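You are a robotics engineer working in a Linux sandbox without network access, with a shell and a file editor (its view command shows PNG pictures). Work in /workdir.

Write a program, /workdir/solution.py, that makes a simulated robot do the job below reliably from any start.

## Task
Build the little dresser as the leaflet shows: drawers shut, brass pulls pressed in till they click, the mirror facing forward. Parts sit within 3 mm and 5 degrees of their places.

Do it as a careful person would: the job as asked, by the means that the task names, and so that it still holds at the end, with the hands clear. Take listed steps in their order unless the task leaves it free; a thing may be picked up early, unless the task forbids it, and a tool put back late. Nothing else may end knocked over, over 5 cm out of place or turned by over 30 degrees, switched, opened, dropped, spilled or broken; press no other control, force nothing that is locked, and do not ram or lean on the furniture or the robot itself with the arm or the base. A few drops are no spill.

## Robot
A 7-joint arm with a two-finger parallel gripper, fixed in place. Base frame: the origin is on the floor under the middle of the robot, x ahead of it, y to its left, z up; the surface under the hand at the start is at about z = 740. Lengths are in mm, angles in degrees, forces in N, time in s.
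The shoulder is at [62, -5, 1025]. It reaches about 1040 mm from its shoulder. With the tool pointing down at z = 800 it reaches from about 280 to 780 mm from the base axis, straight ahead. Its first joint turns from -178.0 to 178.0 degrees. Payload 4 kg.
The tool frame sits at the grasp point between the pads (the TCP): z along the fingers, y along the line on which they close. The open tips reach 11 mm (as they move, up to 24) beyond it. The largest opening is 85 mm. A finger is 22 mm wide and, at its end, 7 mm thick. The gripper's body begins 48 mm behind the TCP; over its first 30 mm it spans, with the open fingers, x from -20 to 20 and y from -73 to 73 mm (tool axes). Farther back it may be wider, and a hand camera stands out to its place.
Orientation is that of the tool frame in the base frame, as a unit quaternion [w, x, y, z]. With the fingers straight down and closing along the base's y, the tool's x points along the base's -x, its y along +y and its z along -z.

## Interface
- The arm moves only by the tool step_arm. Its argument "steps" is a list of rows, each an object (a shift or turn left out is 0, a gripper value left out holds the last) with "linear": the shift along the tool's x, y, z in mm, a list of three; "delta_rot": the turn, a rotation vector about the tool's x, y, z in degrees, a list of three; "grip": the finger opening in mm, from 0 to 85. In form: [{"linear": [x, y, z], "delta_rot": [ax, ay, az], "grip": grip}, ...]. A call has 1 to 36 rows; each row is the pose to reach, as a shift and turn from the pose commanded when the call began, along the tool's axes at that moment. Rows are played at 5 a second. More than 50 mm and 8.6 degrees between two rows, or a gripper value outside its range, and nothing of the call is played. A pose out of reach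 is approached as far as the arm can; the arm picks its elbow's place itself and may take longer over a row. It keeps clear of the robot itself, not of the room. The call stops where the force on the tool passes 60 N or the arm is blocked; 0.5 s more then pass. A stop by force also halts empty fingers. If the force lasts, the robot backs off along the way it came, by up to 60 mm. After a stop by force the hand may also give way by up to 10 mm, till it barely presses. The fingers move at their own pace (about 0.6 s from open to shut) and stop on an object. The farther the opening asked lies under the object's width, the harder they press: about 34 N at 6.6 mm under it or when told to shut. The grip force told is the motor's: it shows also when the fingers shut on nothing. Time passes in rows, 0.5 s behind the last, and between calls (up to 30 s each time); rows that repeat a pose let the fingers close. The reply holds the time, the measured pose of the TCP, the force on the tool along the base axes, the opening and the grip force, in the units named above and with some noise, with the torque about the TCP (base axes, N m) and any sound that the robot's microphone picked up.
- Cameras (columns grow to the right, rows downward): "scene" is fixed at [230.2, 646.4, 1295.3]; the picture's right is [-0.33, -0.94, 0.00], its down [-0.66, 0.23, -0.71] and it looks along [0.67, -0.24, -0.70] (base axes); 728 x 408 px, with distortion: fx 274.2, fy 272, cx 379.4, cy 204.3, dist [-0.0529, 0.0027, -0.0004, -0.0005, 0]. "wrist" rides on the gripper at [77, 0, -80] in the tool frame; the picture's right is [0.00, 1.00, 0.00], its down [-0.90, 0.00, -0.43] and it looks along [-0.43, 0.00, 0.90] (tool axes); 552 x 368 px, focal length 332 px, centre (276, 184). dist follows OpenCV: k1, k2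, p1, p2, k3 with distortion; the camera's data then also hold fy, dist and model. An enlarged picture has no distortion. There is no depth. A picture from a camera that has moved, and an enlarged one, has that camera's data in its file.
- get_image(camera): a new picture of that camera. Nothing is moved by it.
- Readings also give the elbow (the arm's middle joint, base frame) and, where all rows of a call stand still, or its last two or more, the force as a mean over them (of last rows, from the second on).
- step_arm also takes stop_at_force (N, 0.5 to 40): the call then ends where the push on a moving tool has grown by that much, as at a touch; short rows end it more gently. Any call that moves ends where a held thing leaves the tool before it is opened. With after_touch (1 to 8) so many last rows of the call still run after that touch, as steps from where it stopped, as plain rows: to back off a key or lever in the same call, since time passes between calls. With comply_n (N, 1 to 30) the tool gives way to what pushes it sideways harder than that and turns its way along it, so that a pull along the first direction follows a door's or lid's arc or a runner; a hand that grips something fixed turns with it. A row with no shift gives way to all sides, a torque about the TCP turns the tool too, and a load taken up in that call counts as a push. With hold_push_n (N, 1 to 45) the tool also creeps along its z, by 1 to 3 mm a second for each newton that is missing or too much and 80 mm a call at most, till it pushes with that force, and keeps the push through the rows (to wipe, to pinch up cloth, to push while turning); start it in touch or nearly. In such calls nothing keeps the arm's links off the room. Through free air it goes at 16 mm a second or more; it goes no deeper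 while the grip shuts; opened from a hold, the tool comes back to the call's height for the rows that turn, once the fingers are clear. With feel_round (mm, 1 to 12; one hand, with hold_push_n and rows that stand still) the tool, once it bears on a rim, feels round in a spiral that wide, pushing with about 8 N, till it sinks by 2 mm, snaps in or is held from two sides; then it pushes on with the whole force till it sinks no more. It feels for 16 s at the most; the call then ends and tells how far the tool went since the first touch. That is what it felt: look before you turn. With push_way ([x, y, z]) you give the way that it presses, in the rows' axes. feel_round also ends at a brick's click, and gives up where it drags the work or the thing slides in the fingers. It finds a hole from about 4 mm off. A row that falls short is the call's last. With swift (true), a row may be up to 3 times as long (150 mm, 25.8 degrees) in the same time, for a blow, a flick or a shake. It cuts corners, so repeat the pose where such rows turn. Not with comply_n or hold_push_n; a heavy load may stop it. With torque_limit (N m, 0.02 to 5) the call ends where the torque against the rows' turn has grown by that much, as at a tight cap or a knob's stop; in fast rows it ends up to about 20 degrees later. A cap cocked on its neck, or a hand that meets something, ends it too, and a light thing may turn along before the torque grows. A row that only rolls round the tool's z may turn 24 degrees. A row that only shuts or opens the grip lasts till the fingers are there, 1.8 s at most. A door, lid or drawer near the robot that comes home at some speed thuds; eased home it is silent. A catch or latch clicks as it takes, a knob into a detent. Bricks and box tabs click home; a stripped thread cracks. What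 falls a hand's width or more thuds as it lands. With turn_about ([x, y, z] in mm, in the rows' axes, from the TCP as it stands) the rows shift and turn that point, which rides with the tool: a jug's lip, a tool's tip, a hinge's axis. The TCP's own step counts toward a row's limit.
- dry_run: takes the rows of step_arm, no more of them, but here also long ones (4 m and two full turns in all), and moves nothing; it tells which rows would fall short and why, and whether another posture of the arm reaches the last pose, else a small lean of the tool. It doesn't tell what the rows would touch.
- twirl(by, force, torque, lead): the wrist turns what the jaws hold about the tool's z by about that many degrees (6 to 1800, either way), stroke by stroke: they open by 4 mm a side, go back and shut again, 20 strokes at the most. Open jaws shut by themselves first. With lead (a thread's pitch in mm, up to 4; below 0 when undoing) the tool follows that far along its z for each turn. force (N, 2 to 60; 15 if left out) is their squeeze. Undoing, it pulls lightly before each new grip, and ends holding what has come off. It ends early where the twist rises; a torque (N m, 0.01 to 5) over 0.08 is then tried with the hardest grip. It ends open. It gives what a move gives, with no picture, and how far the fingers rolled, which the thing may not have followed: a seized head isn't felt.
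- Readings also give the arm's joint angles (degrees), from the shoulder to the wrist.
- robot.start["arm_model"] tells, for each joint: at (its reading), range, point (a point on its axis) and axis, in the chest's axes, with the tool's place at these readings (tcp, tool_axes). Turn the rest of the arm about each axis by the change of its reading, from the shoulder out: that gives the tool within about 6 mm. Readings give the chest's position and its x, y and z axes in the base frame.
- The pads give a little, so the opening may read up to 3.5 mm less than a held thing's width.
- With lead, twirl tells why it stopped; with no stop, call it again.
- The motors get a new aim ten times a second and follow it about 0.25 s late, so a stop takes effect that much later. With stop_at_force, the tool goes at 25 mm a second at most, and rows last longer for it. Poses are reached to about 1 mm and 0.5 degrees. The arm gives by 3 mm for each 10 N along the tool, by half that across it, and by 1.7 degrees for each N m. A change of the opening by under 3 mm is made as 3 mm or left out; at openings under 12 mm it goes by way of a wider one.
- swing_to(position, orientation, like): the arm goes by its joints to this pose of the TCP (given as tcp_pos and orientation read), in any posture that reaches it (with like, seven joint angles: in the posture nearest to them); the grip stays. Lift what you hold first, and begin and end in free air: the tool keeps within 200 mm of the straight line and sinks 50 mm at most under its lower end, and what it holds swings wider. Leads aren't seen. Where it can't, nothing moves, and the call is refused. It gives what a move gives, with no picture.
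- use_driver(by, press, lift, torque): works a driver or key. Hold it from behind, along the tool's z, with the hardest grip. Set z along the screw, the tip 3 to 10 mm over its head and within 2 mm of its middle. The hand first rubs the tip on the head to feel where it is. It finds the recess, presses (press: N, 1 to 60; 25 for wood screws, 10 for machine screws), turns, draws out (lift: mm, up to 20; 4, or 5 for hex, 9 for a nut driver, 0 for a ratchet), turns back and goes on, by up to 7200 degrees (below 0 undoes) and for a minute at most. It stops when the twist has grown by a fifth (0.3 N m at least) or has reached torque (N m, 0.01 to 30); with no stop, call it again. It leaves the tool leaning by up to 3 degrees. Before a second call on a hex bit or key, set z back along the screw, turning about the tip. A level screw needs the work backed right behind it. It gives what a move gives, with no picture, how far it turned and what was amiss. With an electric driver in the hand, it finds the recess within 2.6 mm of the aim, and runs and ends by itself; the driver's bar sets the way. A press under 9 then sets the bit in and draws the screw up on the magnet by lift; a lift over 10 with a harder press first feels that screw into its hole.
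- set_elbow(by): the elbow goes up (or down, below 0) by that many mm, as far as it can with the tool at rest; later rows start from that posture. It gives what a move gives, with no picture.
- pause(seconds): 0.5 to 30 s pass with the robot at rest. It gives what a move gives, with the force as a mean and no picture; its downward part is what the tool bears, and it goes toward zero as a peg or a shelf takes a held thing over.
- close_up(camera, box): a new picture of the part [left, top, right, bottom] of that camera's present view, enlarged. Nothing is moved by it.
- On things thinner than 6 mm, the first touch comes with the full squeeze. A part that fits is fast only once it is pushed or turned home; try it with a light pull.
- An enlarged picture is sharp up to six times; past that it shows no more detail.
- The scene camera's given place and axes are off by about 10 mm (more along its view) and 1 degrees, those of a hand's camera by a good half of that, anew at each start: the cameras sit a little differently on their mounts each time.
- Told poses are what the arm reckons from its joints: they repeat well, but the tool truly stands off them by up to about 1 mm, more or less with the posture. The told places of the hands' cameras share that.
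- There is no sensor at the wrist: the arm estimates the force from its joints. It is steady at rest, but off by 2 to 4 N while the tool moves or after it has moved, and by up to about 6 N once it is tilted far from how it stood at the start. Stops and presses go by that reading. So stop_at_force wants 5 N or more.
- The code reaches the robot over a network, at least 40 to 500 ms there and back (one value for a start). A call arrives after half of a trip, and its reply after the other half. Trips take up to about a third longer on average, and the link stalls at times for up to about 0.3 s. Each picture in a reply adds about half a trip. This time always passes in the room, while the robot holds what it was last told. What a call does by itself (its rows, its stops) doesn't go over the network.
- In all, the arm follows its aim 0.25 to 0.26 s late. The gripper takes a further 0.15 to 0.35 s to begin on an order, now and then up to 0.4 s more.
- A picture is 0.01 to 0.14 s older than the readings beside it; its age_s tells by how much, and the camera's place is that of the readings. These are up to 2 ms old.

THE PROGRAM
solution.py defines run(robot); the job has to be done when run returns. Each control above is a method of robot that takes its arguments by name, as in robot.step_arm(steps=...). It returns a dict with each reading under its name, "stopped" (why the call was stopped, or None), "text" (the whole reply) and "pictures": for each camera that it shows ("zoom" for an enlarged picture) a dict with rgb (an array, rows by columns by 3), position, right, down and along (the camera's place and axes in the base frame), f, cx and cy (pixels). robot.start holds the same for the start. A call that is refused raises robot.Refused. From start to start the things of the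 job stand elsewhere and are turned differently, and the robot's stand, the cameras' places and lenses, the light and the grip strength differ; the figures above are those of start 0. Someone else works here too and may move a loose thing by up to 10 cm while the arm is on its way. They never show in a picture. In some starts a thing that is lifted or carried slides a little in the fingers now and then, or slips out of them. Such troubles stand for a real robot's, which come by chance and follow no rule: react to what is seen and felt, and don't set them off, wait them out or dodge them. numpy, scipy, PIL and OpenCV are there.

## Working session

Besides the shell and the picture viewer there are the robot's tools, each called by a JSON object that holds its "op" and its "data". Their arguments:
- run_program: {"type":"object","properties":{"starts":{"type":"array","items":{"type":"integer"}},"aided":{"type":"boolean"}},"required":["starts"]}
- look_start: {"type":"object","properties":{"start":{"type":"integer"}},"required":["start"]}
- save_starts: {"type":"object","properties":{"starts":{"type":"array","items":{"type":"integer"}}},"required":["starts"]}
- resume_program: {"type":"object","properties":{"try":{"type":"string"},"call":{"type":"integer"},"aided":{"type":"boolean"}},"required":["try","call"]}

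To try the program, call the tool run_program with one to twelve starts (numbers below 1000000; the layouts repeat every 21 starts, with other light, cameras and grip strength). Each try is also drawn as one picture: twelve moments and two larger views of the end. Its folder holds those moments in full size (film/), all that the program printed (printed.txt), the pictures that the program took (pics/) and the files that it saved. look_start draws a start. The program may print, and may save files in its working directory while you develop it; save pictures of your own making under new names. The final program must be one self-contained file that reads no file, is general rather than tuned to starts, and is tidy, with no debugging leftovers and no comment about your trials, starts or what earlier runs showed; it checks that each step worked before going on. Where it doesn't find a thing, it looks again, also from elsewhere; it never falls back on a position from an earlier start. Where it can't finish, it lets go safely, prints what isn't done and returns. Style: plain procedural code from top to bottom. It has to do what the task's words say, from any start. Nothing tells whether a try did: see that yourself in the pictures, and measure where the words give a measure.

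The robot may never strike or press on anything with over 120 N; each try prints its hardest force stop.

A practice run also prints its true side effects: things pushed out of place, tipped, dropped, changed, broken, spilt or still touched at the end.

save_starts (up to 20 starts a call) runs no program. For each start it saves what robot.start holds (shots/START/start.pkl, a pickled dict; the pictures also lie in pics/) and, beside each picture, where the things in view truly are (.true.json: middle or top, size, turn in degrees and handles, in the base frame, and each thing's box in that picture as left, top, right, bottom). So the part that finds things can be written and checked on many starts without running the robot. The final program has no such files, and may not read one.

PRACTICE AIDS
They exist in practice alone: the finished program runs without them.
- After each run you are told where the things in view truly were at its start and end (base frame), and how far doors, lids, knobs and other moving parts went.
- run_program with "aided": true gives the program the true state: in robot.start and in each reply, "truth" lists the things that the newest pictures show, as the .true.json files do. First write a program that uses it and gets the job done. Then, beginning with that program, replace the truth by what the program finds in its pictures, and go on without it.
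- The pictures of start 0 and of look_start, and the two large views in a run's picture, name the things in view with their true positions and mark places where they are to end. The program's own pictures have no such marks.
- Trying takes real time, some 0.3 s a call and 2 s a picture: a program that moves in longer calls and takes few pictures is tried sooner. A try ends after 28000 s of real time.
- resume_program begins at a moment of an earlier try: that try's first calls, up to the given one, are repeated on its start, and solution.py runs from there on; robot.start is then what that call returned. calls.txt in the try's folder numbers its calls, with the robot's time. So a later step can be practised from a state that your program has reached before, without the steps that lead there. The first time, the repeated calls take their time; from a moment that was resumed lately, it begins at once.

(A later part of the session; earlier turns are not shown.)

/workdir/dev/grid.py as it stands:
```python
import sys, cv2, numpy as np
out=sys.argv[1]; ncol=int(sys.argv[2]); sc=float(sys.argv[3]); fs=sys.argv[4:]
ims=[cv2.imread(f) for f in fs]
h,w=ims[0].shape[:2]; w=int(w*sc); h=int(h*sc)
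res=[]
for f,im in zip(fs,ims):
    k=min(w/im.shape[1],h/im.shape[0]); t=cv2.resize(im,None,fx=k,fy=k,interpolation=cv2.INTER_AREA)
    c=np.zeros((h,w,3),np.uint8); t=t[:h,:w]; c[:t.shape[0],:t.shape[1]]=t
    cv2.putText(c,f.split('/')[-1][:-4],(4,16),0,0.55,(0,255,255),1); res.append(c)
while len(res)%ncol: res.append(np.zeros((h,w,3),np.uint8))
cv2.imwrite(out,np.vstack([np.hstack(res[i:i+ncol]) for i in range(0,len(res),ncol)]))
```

```bash
cd /workdir/runs/008_start0 && ls *.png; python3 /workdir/dev/grid.py /workdir/dev/g1.png 2 0.85 $(ls side*.png mirror*.png)
```

```text
drawer0.png
drawer1.png
drawer2.png
film.png
mirror4.png
plinth0.png
plinth1.png
plinth2.png
plinth3.png
plinth4.png
plinth5.png
plinth6.png
posts0.png
posts1.png
posts2.png
pulls0.png
pulls1.png
side0.png
side1.png
side2.png
side4.png
side5.png
top0.png
top1.png
top2.png
```

View /workdir/dev/g1.png

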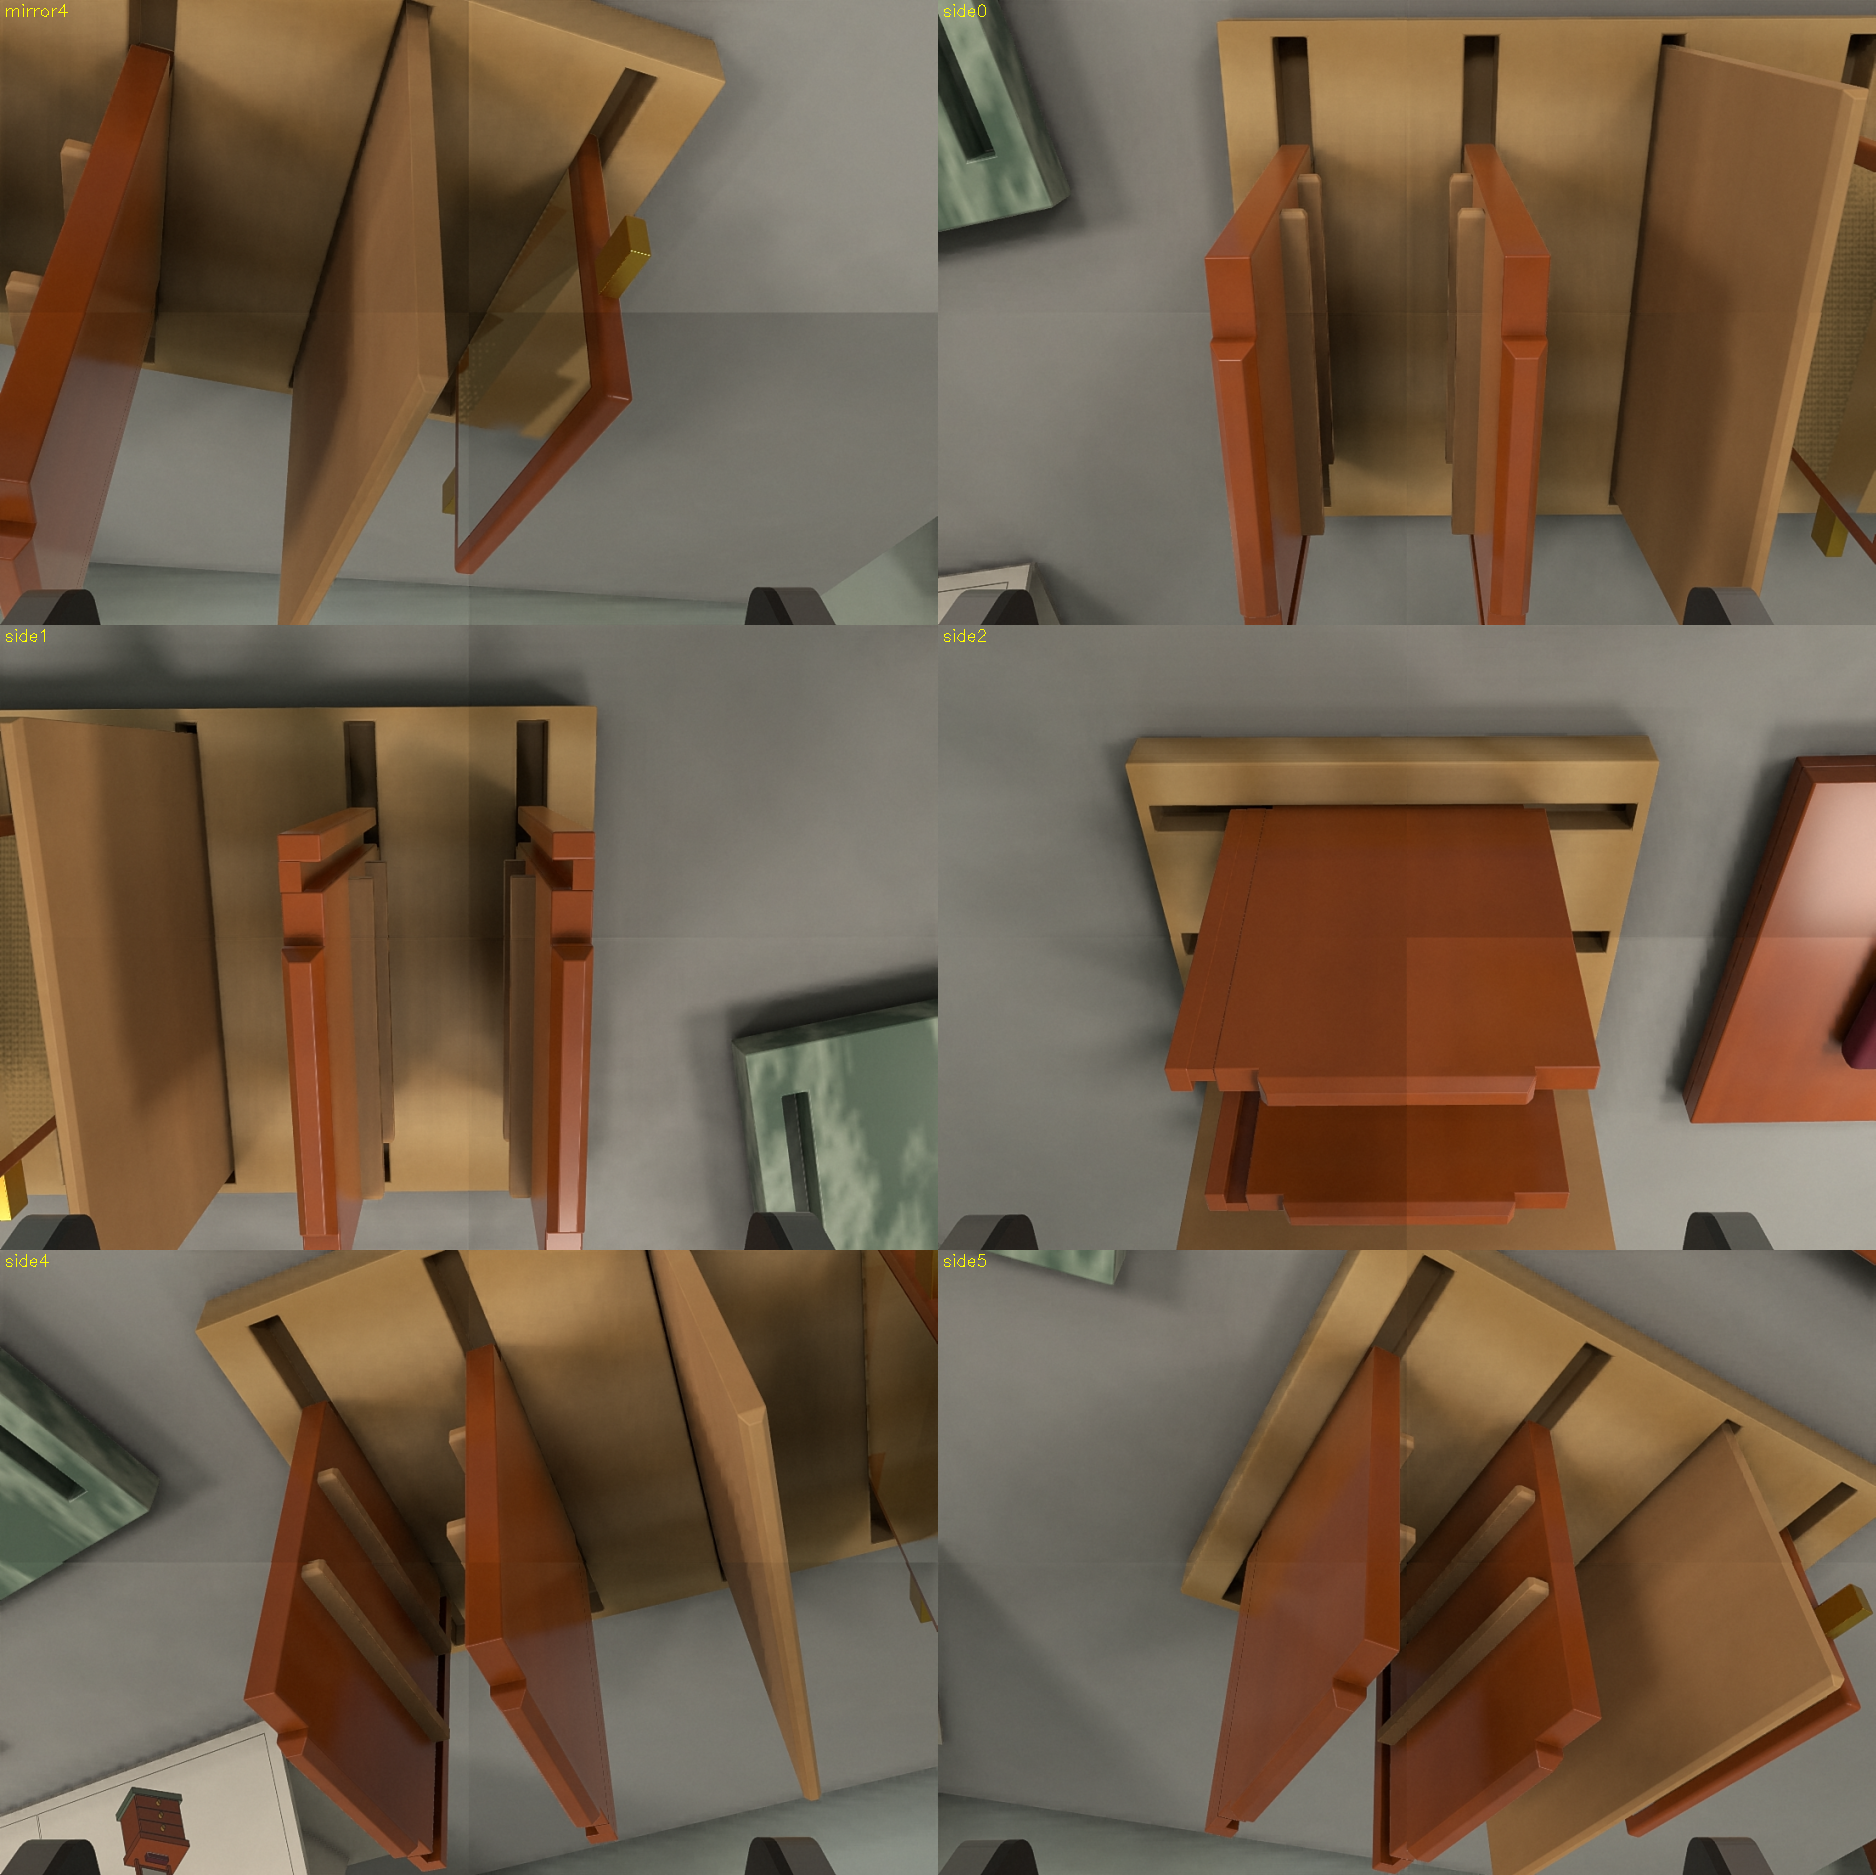

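```bash
cd /workdir && cat > dev/vis.py <<'E'
import numpy as np, cv2, pickle
from scipy.spatial.transform import Rotation as Rot
from scipy.optimize import least_squares
from scipy.spatial import ConvexHull
np.set_printoptions(precision=2,suppress=True,linewidth=170)

def unit(v):
    v = np.asarray(v, float); return v / np.linalg.norm(v)
def pose(p=(0,0,0), rv=(0,0,0)):
    T=np.eye(4); T[:3,:3]=Rot.from_rotvec(np.radians(rv)).as_matrix(); T[:3,3]=p; return T
def inv(T):
    I=np.eye(4); I[:3,:3]=T[:3,:3].T; I[:3,3]=-T[:3,:3].T@T[:3,3]; return I
def tf(T,P): return np.asarray(P)@T[:3,:3].T+T[:3,3]
def cam_told(pic):
    T=np.eye(4); U,_,V=np.linalg.svd(np.c_[pic['right'],pic['down'],pic['along']]); T[:3,:3]=U@V; T[:3,3]=pic['position']; return T
def proj(pic,Pc,fs=1):
    return np.stack([pic['cx']+fs*pic['f']*Pc[...,0]/Pc[...,2], pic['cy']+fs*pic['f']*Pc[...,1]/Pc[...,2]],-1)-0.5
def load(path): return pickle.load(open(path,'rb'))
def rect(x0,x1,y0,y1,z):
    c=[(x0,y0,z),(x1,y0,z),(x1,y1,z),(x0,y1,z)]
    return [(c[i],c[(i+1)%4]) for i in range(4)]
def match(pic, uv, tang, rad):
    n=np.c_[-tang[:,1],tang[:,0]]
    s=np.arange(-rad-2,rad+2.01,0.5); t=np.arange(-3,3.1,1.5)
    G=uv[:,None,None]+s[None,:,None,None]*n[:,None,None]+t[None,None,:,None]*tang[:,None,None]
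    im=pic.setdefault('g',np.sqrt(pic['rgb'].astype(np.float32)/255)*255)
    G=G.reshape(len(uv),-1,2).astype(np.float32)
    V=cv2.remap(im,G[...,0],G[...,1],cv2.INTER_LINEAR,borderMode=cv2.BORDER_REPLICATE).reshape(len(uv),len(s),len(t),3).mean(2)
    D=np.linalg.norm(V[:,4:]-V[:,:-4]+V[:,3:-1]-V[:,1:-3],axis=2); s=s[2:-2]
    i=np.clip((D*np.exp(-0.5*(s/rad)**2)).argmax(1),1,len(s)-2); r=np.arange(len(uv))
    a,b,c=D[r,i-1],D[r,i],D[r,i+1]
    ok=(b>=a)&(b>=c)&(b>8)
    off=s[i]+0.5*np.clip(0.5*(a-c)/(a-2*b+c-1e-6),-1,1)
    return uv+off[:,None]*n,n,ok,b
E
cat > dev/cal0.py <<'E'
exec(open('dev/vis.py').read())
pics=[load(f'runs/008_start0/plinth{i}.pkl') for i in range(7)]
def edges(d):
    L,W,sx,sw,sl=d
    return np.array(rect(-L/2,L/2,-W/2,W/2,0)+rect(sx-sw/2,sx+sw/2,-sl/2,sl/2,0)+rect(-sx-sw/2,-sx+sw/2,-sl/2,sl/2,0))
ts=np.linspace(.08,.92,14)
def pts(d):
    E=edges(d); P=E[:,None,0]+ts[None,:,None]*(E[:,1]-E[:,0])[:,None]; T=np.repeat(E[:,1]-E[:,0],len(ts),0)
    keep=np.ones((12,len(ts)),bool); keep[[4,6,8,10]]=False; keep[[4,6,8,10],4:10:2]=True
    return P[keep],(T/np.linalg.norm(T,axis=1)[:,None])[keep.ravel()]
x=np.r_[np.zeros(6),467,203,762,93,216,140,90.5,11,98,1]
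def cams(x,pic): return inv(cam_told(pic)@pose(x[:3],x[3:6]))@pose(x[6:9],[0,0,x[9]])
for rad in (25,15,8,4,3,3):
    M=[]
    for pic in pics:
        P,T=pts(x[10:15]); C=cams(x,pic); uv=proj(pic,tf(C,P),x[15]); t=proj(pic,tf(C,P+T),x[15])-uv; t/=np.linalg.norm(t,axis=1)[:,None]
        q,n,ok,b=match(pic,uv,t,rad); ok&=(uv>3).all(1)&(uv[:,0]<549)&(uv[:,1]<365); M.append((q,n,ok))
    def res(x,split=False):
        P,T=pts(x[10:15]); r=[((proj(pic,tf(cams(x,pic),P),x[15])-q)*n).sum(1)[ok] for pic,(q,n,ok) in zip(pics,M)]
        if split: return r
        return np.concatenate(r+[[(x[10]-216)*10,(x[15]-1)*1e4]]+([(x[10:15]-[216,140,90.5,11,98])*10] if rad>5 else []))
    x=least_squares(res,x,loss='soft_l1',f_scale=max(rad/8,.4)).x
    print(rad,x,[round(float(np.median(np.abs(r))),2) for r in res(x,True)])
np.save('dev/cal0.npy',x)
# per-view free pose
for pic,(q,n,ok) in zip(pics,M):
    P,T=pts(x[10:15]); C=cams(x,pic)
    r=least_squares(lambda d:((proj(pic,tf(C@pose(d[:3],d[3:]),P))-q)*n).sum(1)[ok],np.zeros(6),loss='soft_l1',f_scale=.4)
    print(r.x,np.median(np.abs(r.fun)).round(2),ok.sum(),round(pic['f']))
E
python3 dev/cal0.py
```

```text
25 [  8.89  -9.08  -4.74  -0.64  -0.9   -1.45 467.86 203.38 756.99  94.99 215.16 144.78  92.3    4.47  99.9    1.  ] [3.42, 5.25, 5.14, 5.15, 2.02, 4.2, 5.65]
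15 [ 11.27  -7.93  -4.45  -0.36  -1.21  -2.16 467.98 203.22 757.9   95.39 215.37 144.07  91.24   7.25  99.2    1.  ] [3.36, 4.25, 4.43, 4.53, 1.57, 3.52, 3.03]
8 [  5.97  -9.05   0.55  -0.59   0.01  -2.78 467.62 202.93 759.07  95.95 215.91 140.95  90.55   9.87  98.02   1.  ] [1.22, 1.61, 0.94, 1.46, 0.79, 1.58, 2.54]
4 [  4.14  -6.7    1.98  -0.23   0.47  -0.66 467.53 202.97 760.86  93.85 216.   139.7   90.3   10.89  97.19   1.  ] [0.37, 0.31, 0.14, 0.2, 0.24, 0.24, 0.45]
3 [  4.21  -6.22   1.94  -0.16   0.46  -0.43 467.48 202.99 761.12  93.6  215.99 139.7   90.25  10.9   97.07   1.  ] [0.4, 0.26, 0.17, 0.17, 0.22, 0.27, 0.41]
3 [  4.2   -6.18   1.94  -0.15   0.47  -0.37 467.47 202.99 761.13  93.53 215.99 139.69  90.25  10.9   97.08   1.  ] [0.4, 0.26, 0.17, 0.15, 0.21, 0.3, 0.36]
[-0.38 -0.04  0.06  0.24 -0.27  0.03] 0.12 120 479
[ 0.03 -0.22  0.38 -0.07  0.21  0.  ] 0.1 108 515
[-0.17 -0.1   0.06 -0.15 -0.12 -0.01] 0.09 121 478
[ 0.09 -0.13  0.3  -0.02 -0.19  0.02] 0.12 104 515
[ 0.15 -0.01 -0.13  0.02  0.25 -0.01] 0.17 118 625
[ 0.21  0.25 -0.12  0.07  0.12 -0.  ] 0.08 120 553
[ 0.11  0.53 -0.28 -0.   -0.24 -0.05] 0.15 114 552
```

```bash
cd /workdir/runs/008_start0 && python3 /workdir/dev/grid.py /workdir/dev/g1.png 3 1.1 posts*.png pulls*.png; python3 /workdir/dev/grid.py /workdir/dev/g2.png 2 0.85 top*.png drawer*.png
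```

```text
(no output)
```

View /workdir/dev/g1.png

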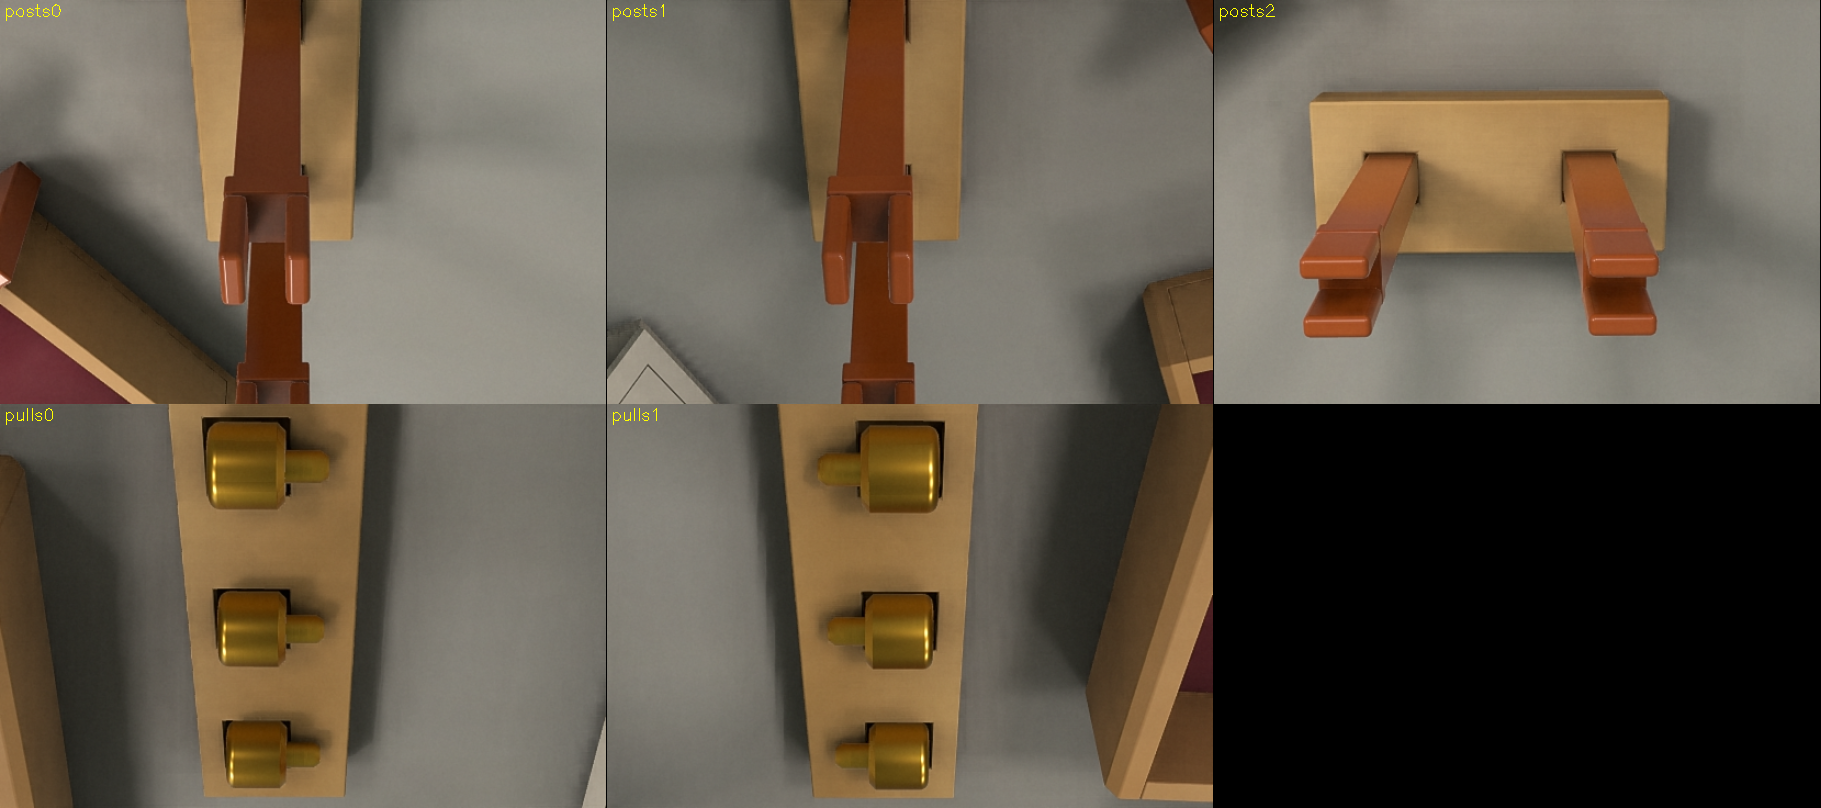

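View /workdir/dev/g2.png

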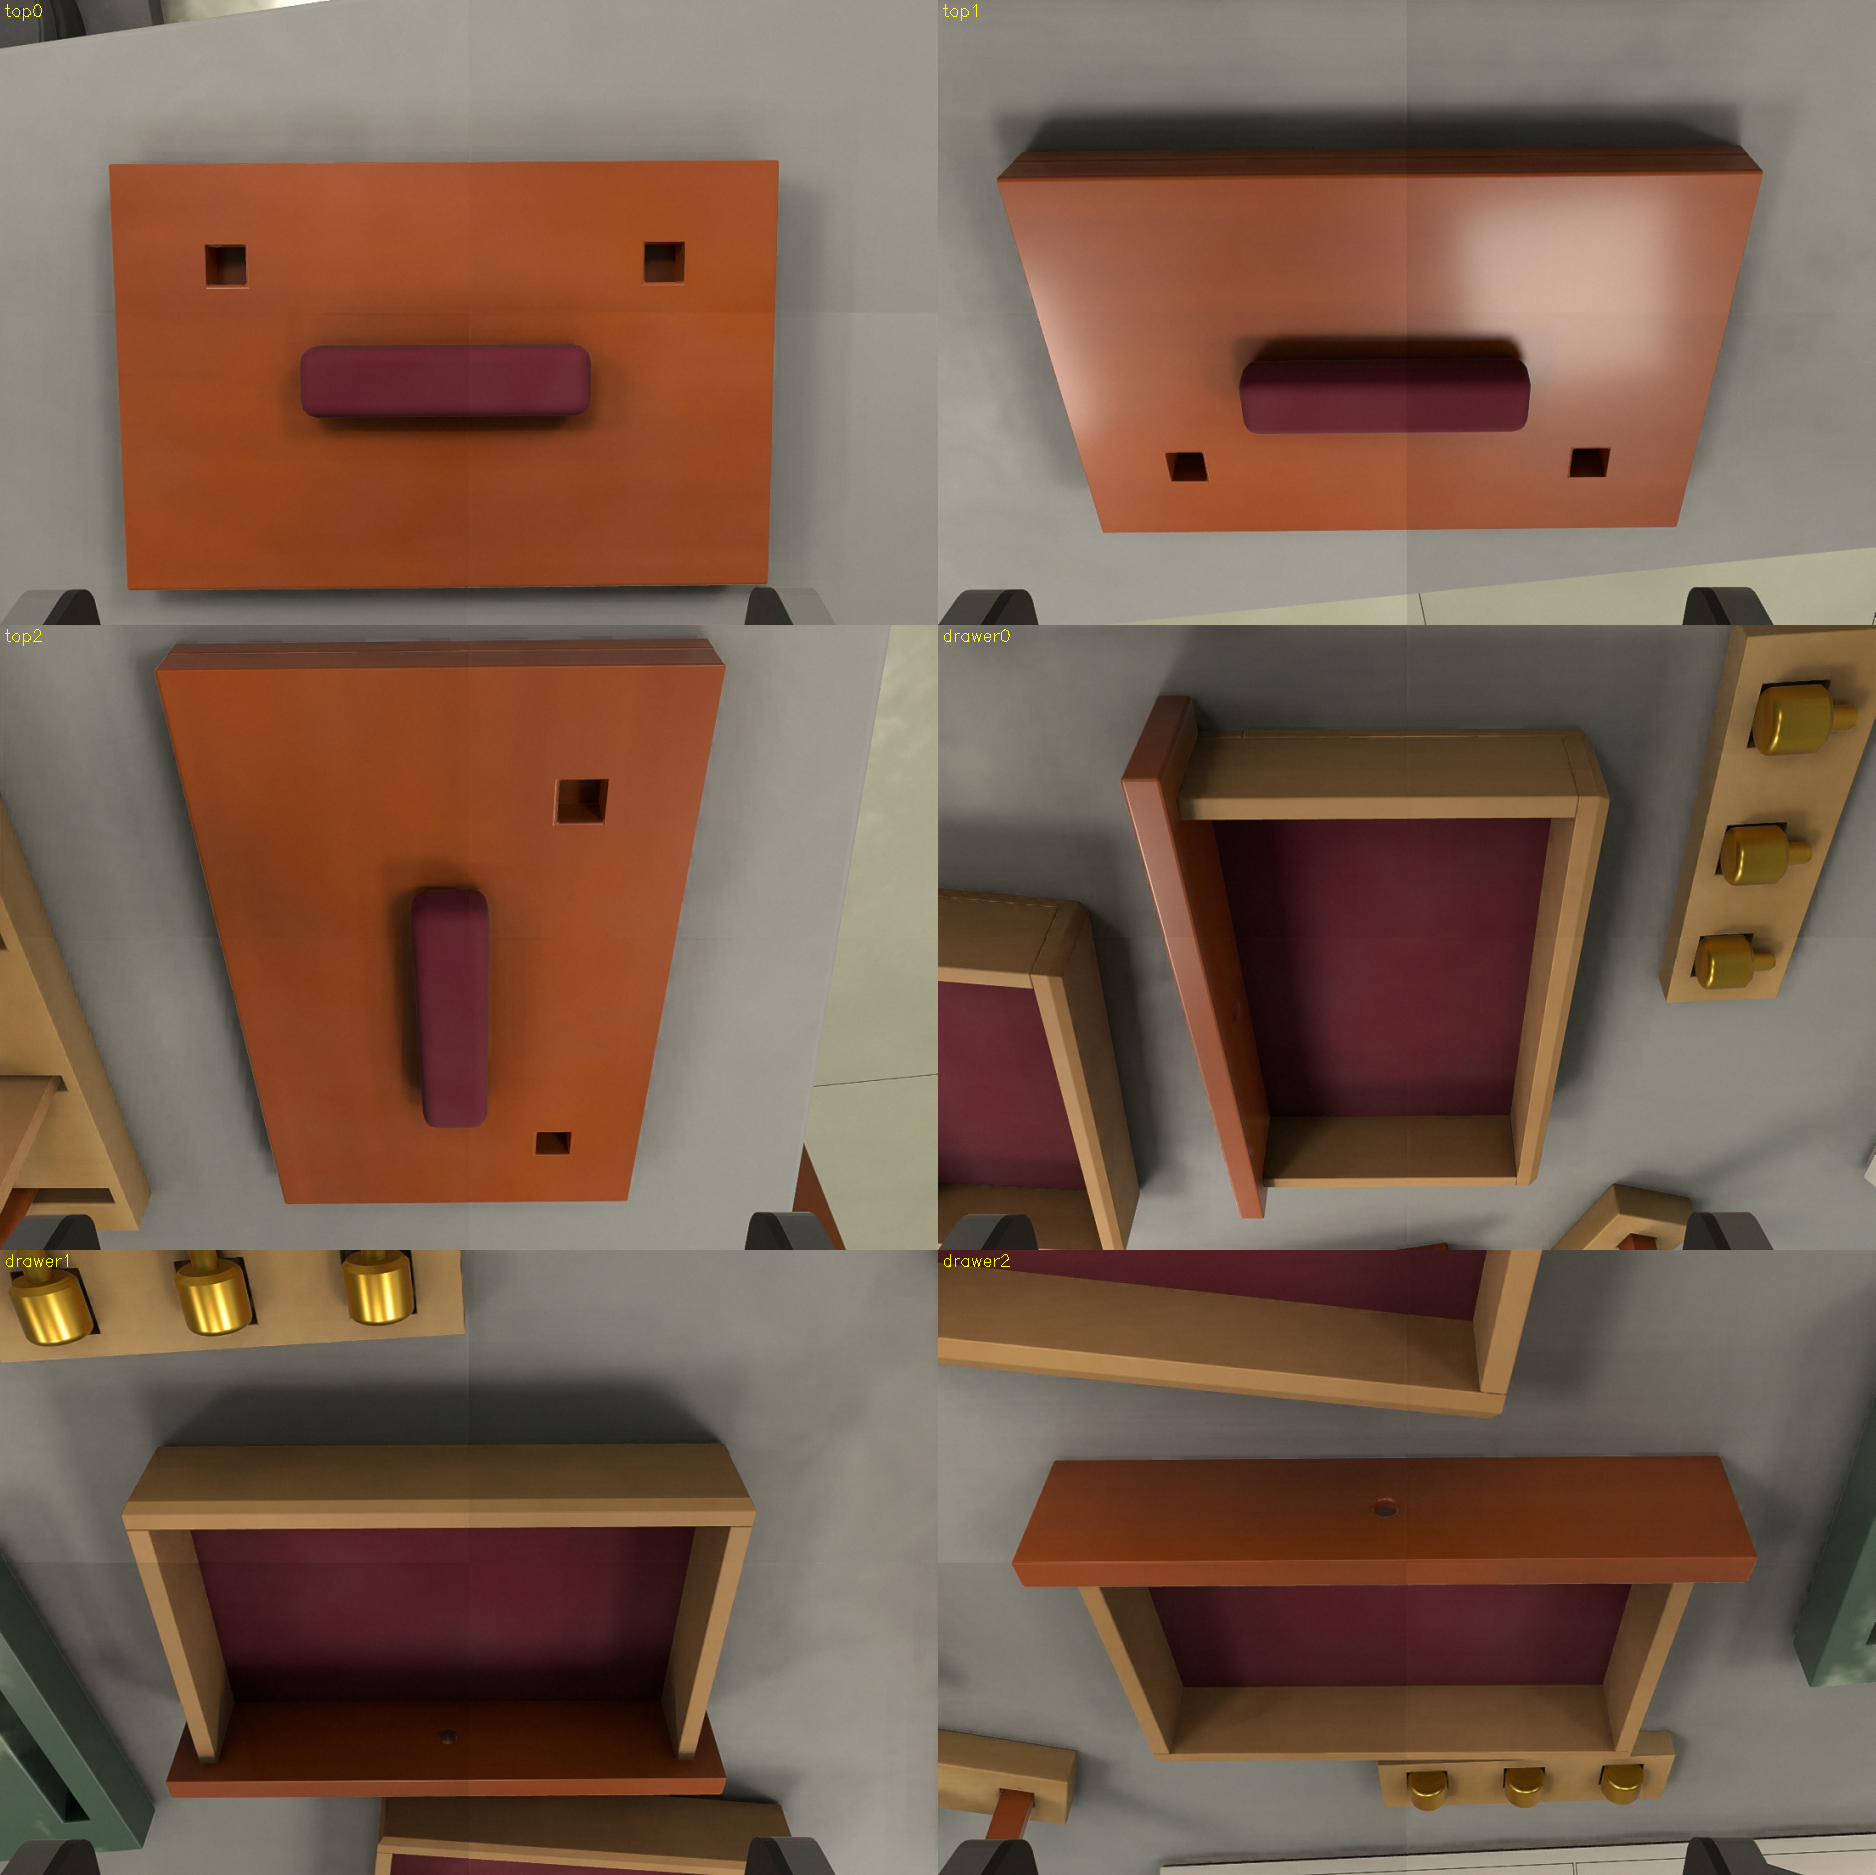

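```bash
cd /workdir && cat >> dev/vis.py <<'E'

class Shape:
    """boxes: (x0,x1,y0,y1,z0,z1,material); cuts: (x0,x1,y0,y1,z0,z1)"""
    def __init__(s, boxes, cuts=(), step=4., like=None):
        B=np.array([b[:6] for b in boxes],float).reshape(-1,3,2); s.B=np.sort(B,2); s.mat=np.array([b[6] for b in boxes])
        s.C=np.sort(np.array(cuts,float).reshape(-1,3,2),2)
        A=np.r_[s.B,s.C]
        if like is None:
            idx=[]
            for k,b in enumerate(A):
                for ax in range(3):
                    L=b[ax,1]-b[ax,0]
                    if L<2.5: continue
                    n=max(1,int(round((L-2)/step)))
                    for i in (0,1):
                        for j in (0,1):
                            for t in (1+(np.arange(n)+.5)/n*(L-2))/L: idx.append((k,ax,i,j,t))
            idx=np.array(idx)
        else: idx=like.idx
        k,ax,i,j=idx[:,:4].astype(int).T; r=np.arange(len(idx)); u,v=(ax+1)%3,(ax+2)%3
        P=np.zeros((len(idx),3)); P[r,ax]=A[k,ax,0]+idx[:,4]*(A[k,ax,1]-A[k,ax,0]); P[r,u]=A[k,u,i]; P[r,v]=A[k,v,j]
        I=np.eye(3); T=I[ax]
        if like is None:
            m=np.array([s.material(P+0.3*(a*I[u]+b*I[v])) for a,b in ((1,1),(1,-1),(-1,-1),(-1,1))])
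            cnt=(m>=0).sum(0); kinds=np.where(m>=0,m,m.max(0)).min(0)!=m.max(0)
            keep=(cnt==1)|(kinds&(cnt<4))
            idx,P,T=idx[keep],P[keep],T[keep]
        s.idx,s.P,s.T=idx,P,T
    def material(s,P):
        ins=lambda B:((P[:,None]>B[:,:,0])&(P[:,None]<B[:,:,1])).all(2)
        b=ins(s.B); return np.where(b.any(1)&~ins(s.C).any(1),s.mat[b.argmax(1)],-1)
    def hides(s,eye,P,m=0.4):
        d=eye-P; d[np.abs(d)<1e-6]=1e-6
        t0=(s.B[None,:,:,0]+m-P[:,None])/d[:,None]; t1=(s.B[None,:,:,1]-m-P[:,None])/d[:,None]
        a=np.minimum(t0,t1).max(2); b=np.maximum(t0,t1).min(2)
        return ((b>a)&(b>0)&(a<1)).any(1)
E
cat > dev/dims.py <<'E'
exec(open('dev/vis.py').read())
import sys
X=np.load('dev/cal0.npy'); HE=pose(X[:3],X[3:6])
def L(n): 
    p=load(('runs/006_start0/' if n[0]=='_' else 'runs/008_start0/')+n.strip('_')+'.pkl'); p['cam']=cam_told(p)@HE; p['name']=n; return p
def fit(build,d,insts,pics,fixed=(),rads=(3,2,1.2,.8,.6,.6),out='dev/fit'):
    """insts: list of (key, pose); build(key,**d)->(boxes,cuts)"""
    names=[k for k in d if k not in fixed]; n=len(names); ni=len(insts)
    x=np.r_[[d[k] for k in names],np.zeros(6*ni+6*len(pics))]; x0=x.copy()
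    def state(x,like=None):
        dd=dict(d,**dict(zip(names,x[:n])))
        S=[Shape(*build(k,**dd),like=like and like[i]) for i,(k,T) in enumerate(insts)]
        Ts=[T@pose(x[n+6*i:n+6*i+3],x[n+6*i+3:n+6*i+6]) for i,(k,T) in enumerate(insts)]
        o=n+6*ni; c=Ts[0][:3,3]
        Cs=[inv(p['cam'])@pose(c)@pose(x[o+6*i:o+6*i+3],x[o+6*i+3:o+6*i+6])@pose(-c) for i,p in enumerate(pics)]
        return S,Ts,Cs
    S0=state(x)[0]
    for it,rad in enumerate(rads):
        S,Ts,Cs=state(x,S0); M=[]
        for pi,(pic,C) in enumerate(zip(pics,Cs)):
            im=pic['rgb'][:,:,::-1].copy()
            for si,(s,T) in enumerate(zip(S,Ts)):
                W=tf(T,s.P); eye=inv(C)[:3,3]; vis=np.ones(len(W),bool)
                for s2,T2 in zip(S,Ts): vis&=~s2.hides(tf(inv(T2),eye),tf(inv(T2),W))
                Pc=tf(C,W); uv=proj(pic,Pc); t=proj(pic,tf(C@T,s.P+s.T))-uv; ln=np.linalg.norm(t,axis=1); t/=ln[:,None]
                sc=pic['f']/np.median(Pc[:,2]); h,w=im.shape[:2]
                vis&=(uv>4).all(1)&(uv[:,0]<w-4)&(uv[:,1]<h-4)&(ln>0.25*sc)
                if not vis.any(): continue
                I=np.where(vis)[0]; q,nn,ok,b=match(pic,uv[I],t[I],max(2,rad*sc))
                M.append((pi,si,I[ok],q[ok],nn[ok],sc))
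                for a,o_ in zip(uv[I],ok): cv2.circle(im,tuple(np.round(a*8).astype(int)),8,(0,255,0) if o_ else (255,0,0),-1,cv2.LINE_AA,3)
            cv2.imwrite(f'{out}{pi}.png',im)
        def res(x):
            S,Ts,Cs=state(x,S0)
            r=[((proj(pics[pi],tf(Cs[pi]@Ts[si],S[si].P[I]))-q)*nn).sum(1)/sc for pi,si,I,q,nn,sc in M]
            return np.concatenate(r+[(x-x0)[:n]*(0.5 if it<1 else 0.03),(x-x0)[n:n+6*ni]*0.02,x[n+6*ni:]*0.25])
        r=least_squares(res,x,loss='cauchy',f_scale=max(rad/4,.2),max_nfev=12); x=r.x
    print('med',np.median(np.abs(r.fun)).round(3),{k:round(float(v),2) for k,v in zip(names,x[:n])})
    for (k,_),T in zip(insts,state(x)[1]): print(k,T[:3,3],np.degrees(Rot.from_matrix(T[:3,:3]).as_euler('xyz')))
    print(x[n+6*ni:].reshape(-1,6))
    return x
def top(k,L,W,H,cl,cw,ch,cy,hx,hy,hs):
    return [(-L/2,L/2,-W/2,W/2,0,H,0)],[(s*hx-hs/2,s*hx+hs/2,hy-hs/2,hy+hs/2,4,H+1) for s in (-1,1)]
def drawer(k,FW,FT,FH,F0,BW,D,BH,WT,FL):
    return [(-FW/2,FW/2,0,FT,F0,FH,0),(-BW/2,-BW/2+WT,FT,D-2,0,BH,1),(BW/2-WT,BW/2,FT,D-2,0,BH,1),(-BW/2+2,BW/2-2,D-WT,D,2,BH-2,1),(-BW/2+2,BW/2-2,D-WT,D-2,0,BH,1),(-BW/2+1,BW/2-1,FT,D-1,0.5,FL,2)],[]
def side(k,T,D,H,t0,t1,TH,c,g0,g1,gd,r0,r1,ra,rb,rt,rw):
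    if k=='rack': return [(-120,120,-98,98,0,20,1)],[]
    return [(-T/2,T/2,-D/2,D/2,0,H,0),(-T/2,T/2,t0,t1,H-1,H+TH-c,0),(-T/2+c,T/2-c,t0+c,t1-c,H-1,H+TH,0),(-T/2,T/2,-48,48,-14,1,0),
       (k*(T/2-1),k*(T/2+rw),r0,r1,ra-rt,ra,1),(k*(T/2-1),k*(T/2+rw),r0,r1,rb-rt,rb,1)],[(k*(T/2-gd),k*(T/2+.5),g0,g1,-20,H+1)]
if 'top' in sys.argv:
    fit(top,dict(L=212,W=138,H=18,cl=85,cw=20,ch=18,cy=0,hx=68,hy=38,hs=13),[(0,pose([370,519,740],[0,0,82]))],[L(n) for n in ('top0','top1','top2','_top_b')],fixed=('cl','cw','ch','cy'))
if 'drawer' in sys.argv:
    fit(drawer,dict(FW=188,FT=8,FH=40,F0=0,BW=168,D=112,BH=34,WT=6,FL=5),[(0,pose([505,-41,740],[0,0,-95])@pose([0,-56,0]))],[L(n) for n in ('drawer0','drawer1','drawer2','_drawer','_drawer_b')],fixed=('F0',))
if 'side' in sys.argv:
    fit(side,dict(T=10,D=120,H=127,t0=-42,t1=36,TH=8,c=2.5,g0=47,g1=54,gd=5,r0=-57,r1=46,ra=42,rb=84,rt=6,rw=7),
      [(1,pose([592,455,760],[0,0,-99])@pose([-3.5,0,0])),(-1,pose([584,398,760],[0,0,-99])@pose([3.5,0,0])),('rack',pose([596,490,740],[0,0,-99]))],[L(n) for n in ('side0','side1','side2','side4','side5','_rack_c')])
E
python3 dev/dims.py top drawer; python3 dev/grid.py dev/g1.png 2 0.85 dev/fit[0-3].png;  python3 dev/dims.py side; python3 dev/grid.py dev/g2.png 2 0.85 dev/fit[0-5].png
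```

```text
med 0.054 {'L': 211.31, 'W': 137.92, 'H': 19.88, 'hx': 68.0, 'hy': 38.0, 'hs': 13.0}
0 [370.03 519.12 740.22] [-0.12 -0.3  82.89]
[[-0.02 -0.06  0.37 -0.11  0.03 -0.01]
 [-0.   -0.06  0.44 -0.16  0.41  0.03]
 [-0.07  0.1  -0.71  0.15 -0.15 -0.04]
 [ 0.09  0.02 -0.27  0.12 -0.23  0.02]]
med 0.068 {'FW': 186.85, 'FT': 8.79, 'FH': 40.16, 'BW': 167.96, 'D': 112.25, 'BH': 32.38, 'WT': 5.88, 'FL': 3.88}
0 [449.24 -36.52 740.67] [ -0.01  -0.04 -94.07]
[[-0.16  0.01 -0.86 -0.38  0.09  0.  ]
 [ 0.13  0.35  0.1   0.22  0.48  0.02]
 [-0.15 -0.02  0.56 -0.13  0.13 -0.12]
 [ 0.3  -0.11  0.12 -0.17 -0.32  0.05]
 [-0.1  -0.19 -0.2   0.69 -0.35  0.04]]
med 0.083 {'T': 9.93, 'D': 119.27, 'H': 130.51, 't0': -41.61, 't1': 33.94, 'TH': 7.04, 'c': 2.44, 'g0': 47.0, 'g1': 54.0, 'gd': 5.0, 'r0': -57.5, 'r1': 43.32, 'ra': 39.25, 'rb': 81.88, 'rt': 0.0, 'rw': 6.96}
1 [592.84 458.92 758.47] [  0.18   0.17 -98.01]
-1 [583.91 395.26 758.43] [  0.22  -0.12 -98.04]
rack [595.61 490.78 739.74] [  0.28   0.14 -98.09]
[[ 0.21 -0.28 -0.65 -0.13 -0.22  0.05]
 [-0.1   0.35  0.31  0.13  0.57  0.07]
 [-0.04  0.02  0.39  0.27  0.07 -0.01]
 [-0.26  0.07 -0.4  -0.37  0.07 -0.09]
 [-0.22 -0.19 -0.32 -0.03 -0.1  -0.01]
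 [ 0.56  0.06  0.59  0.1  -0.24  0.01]]
```

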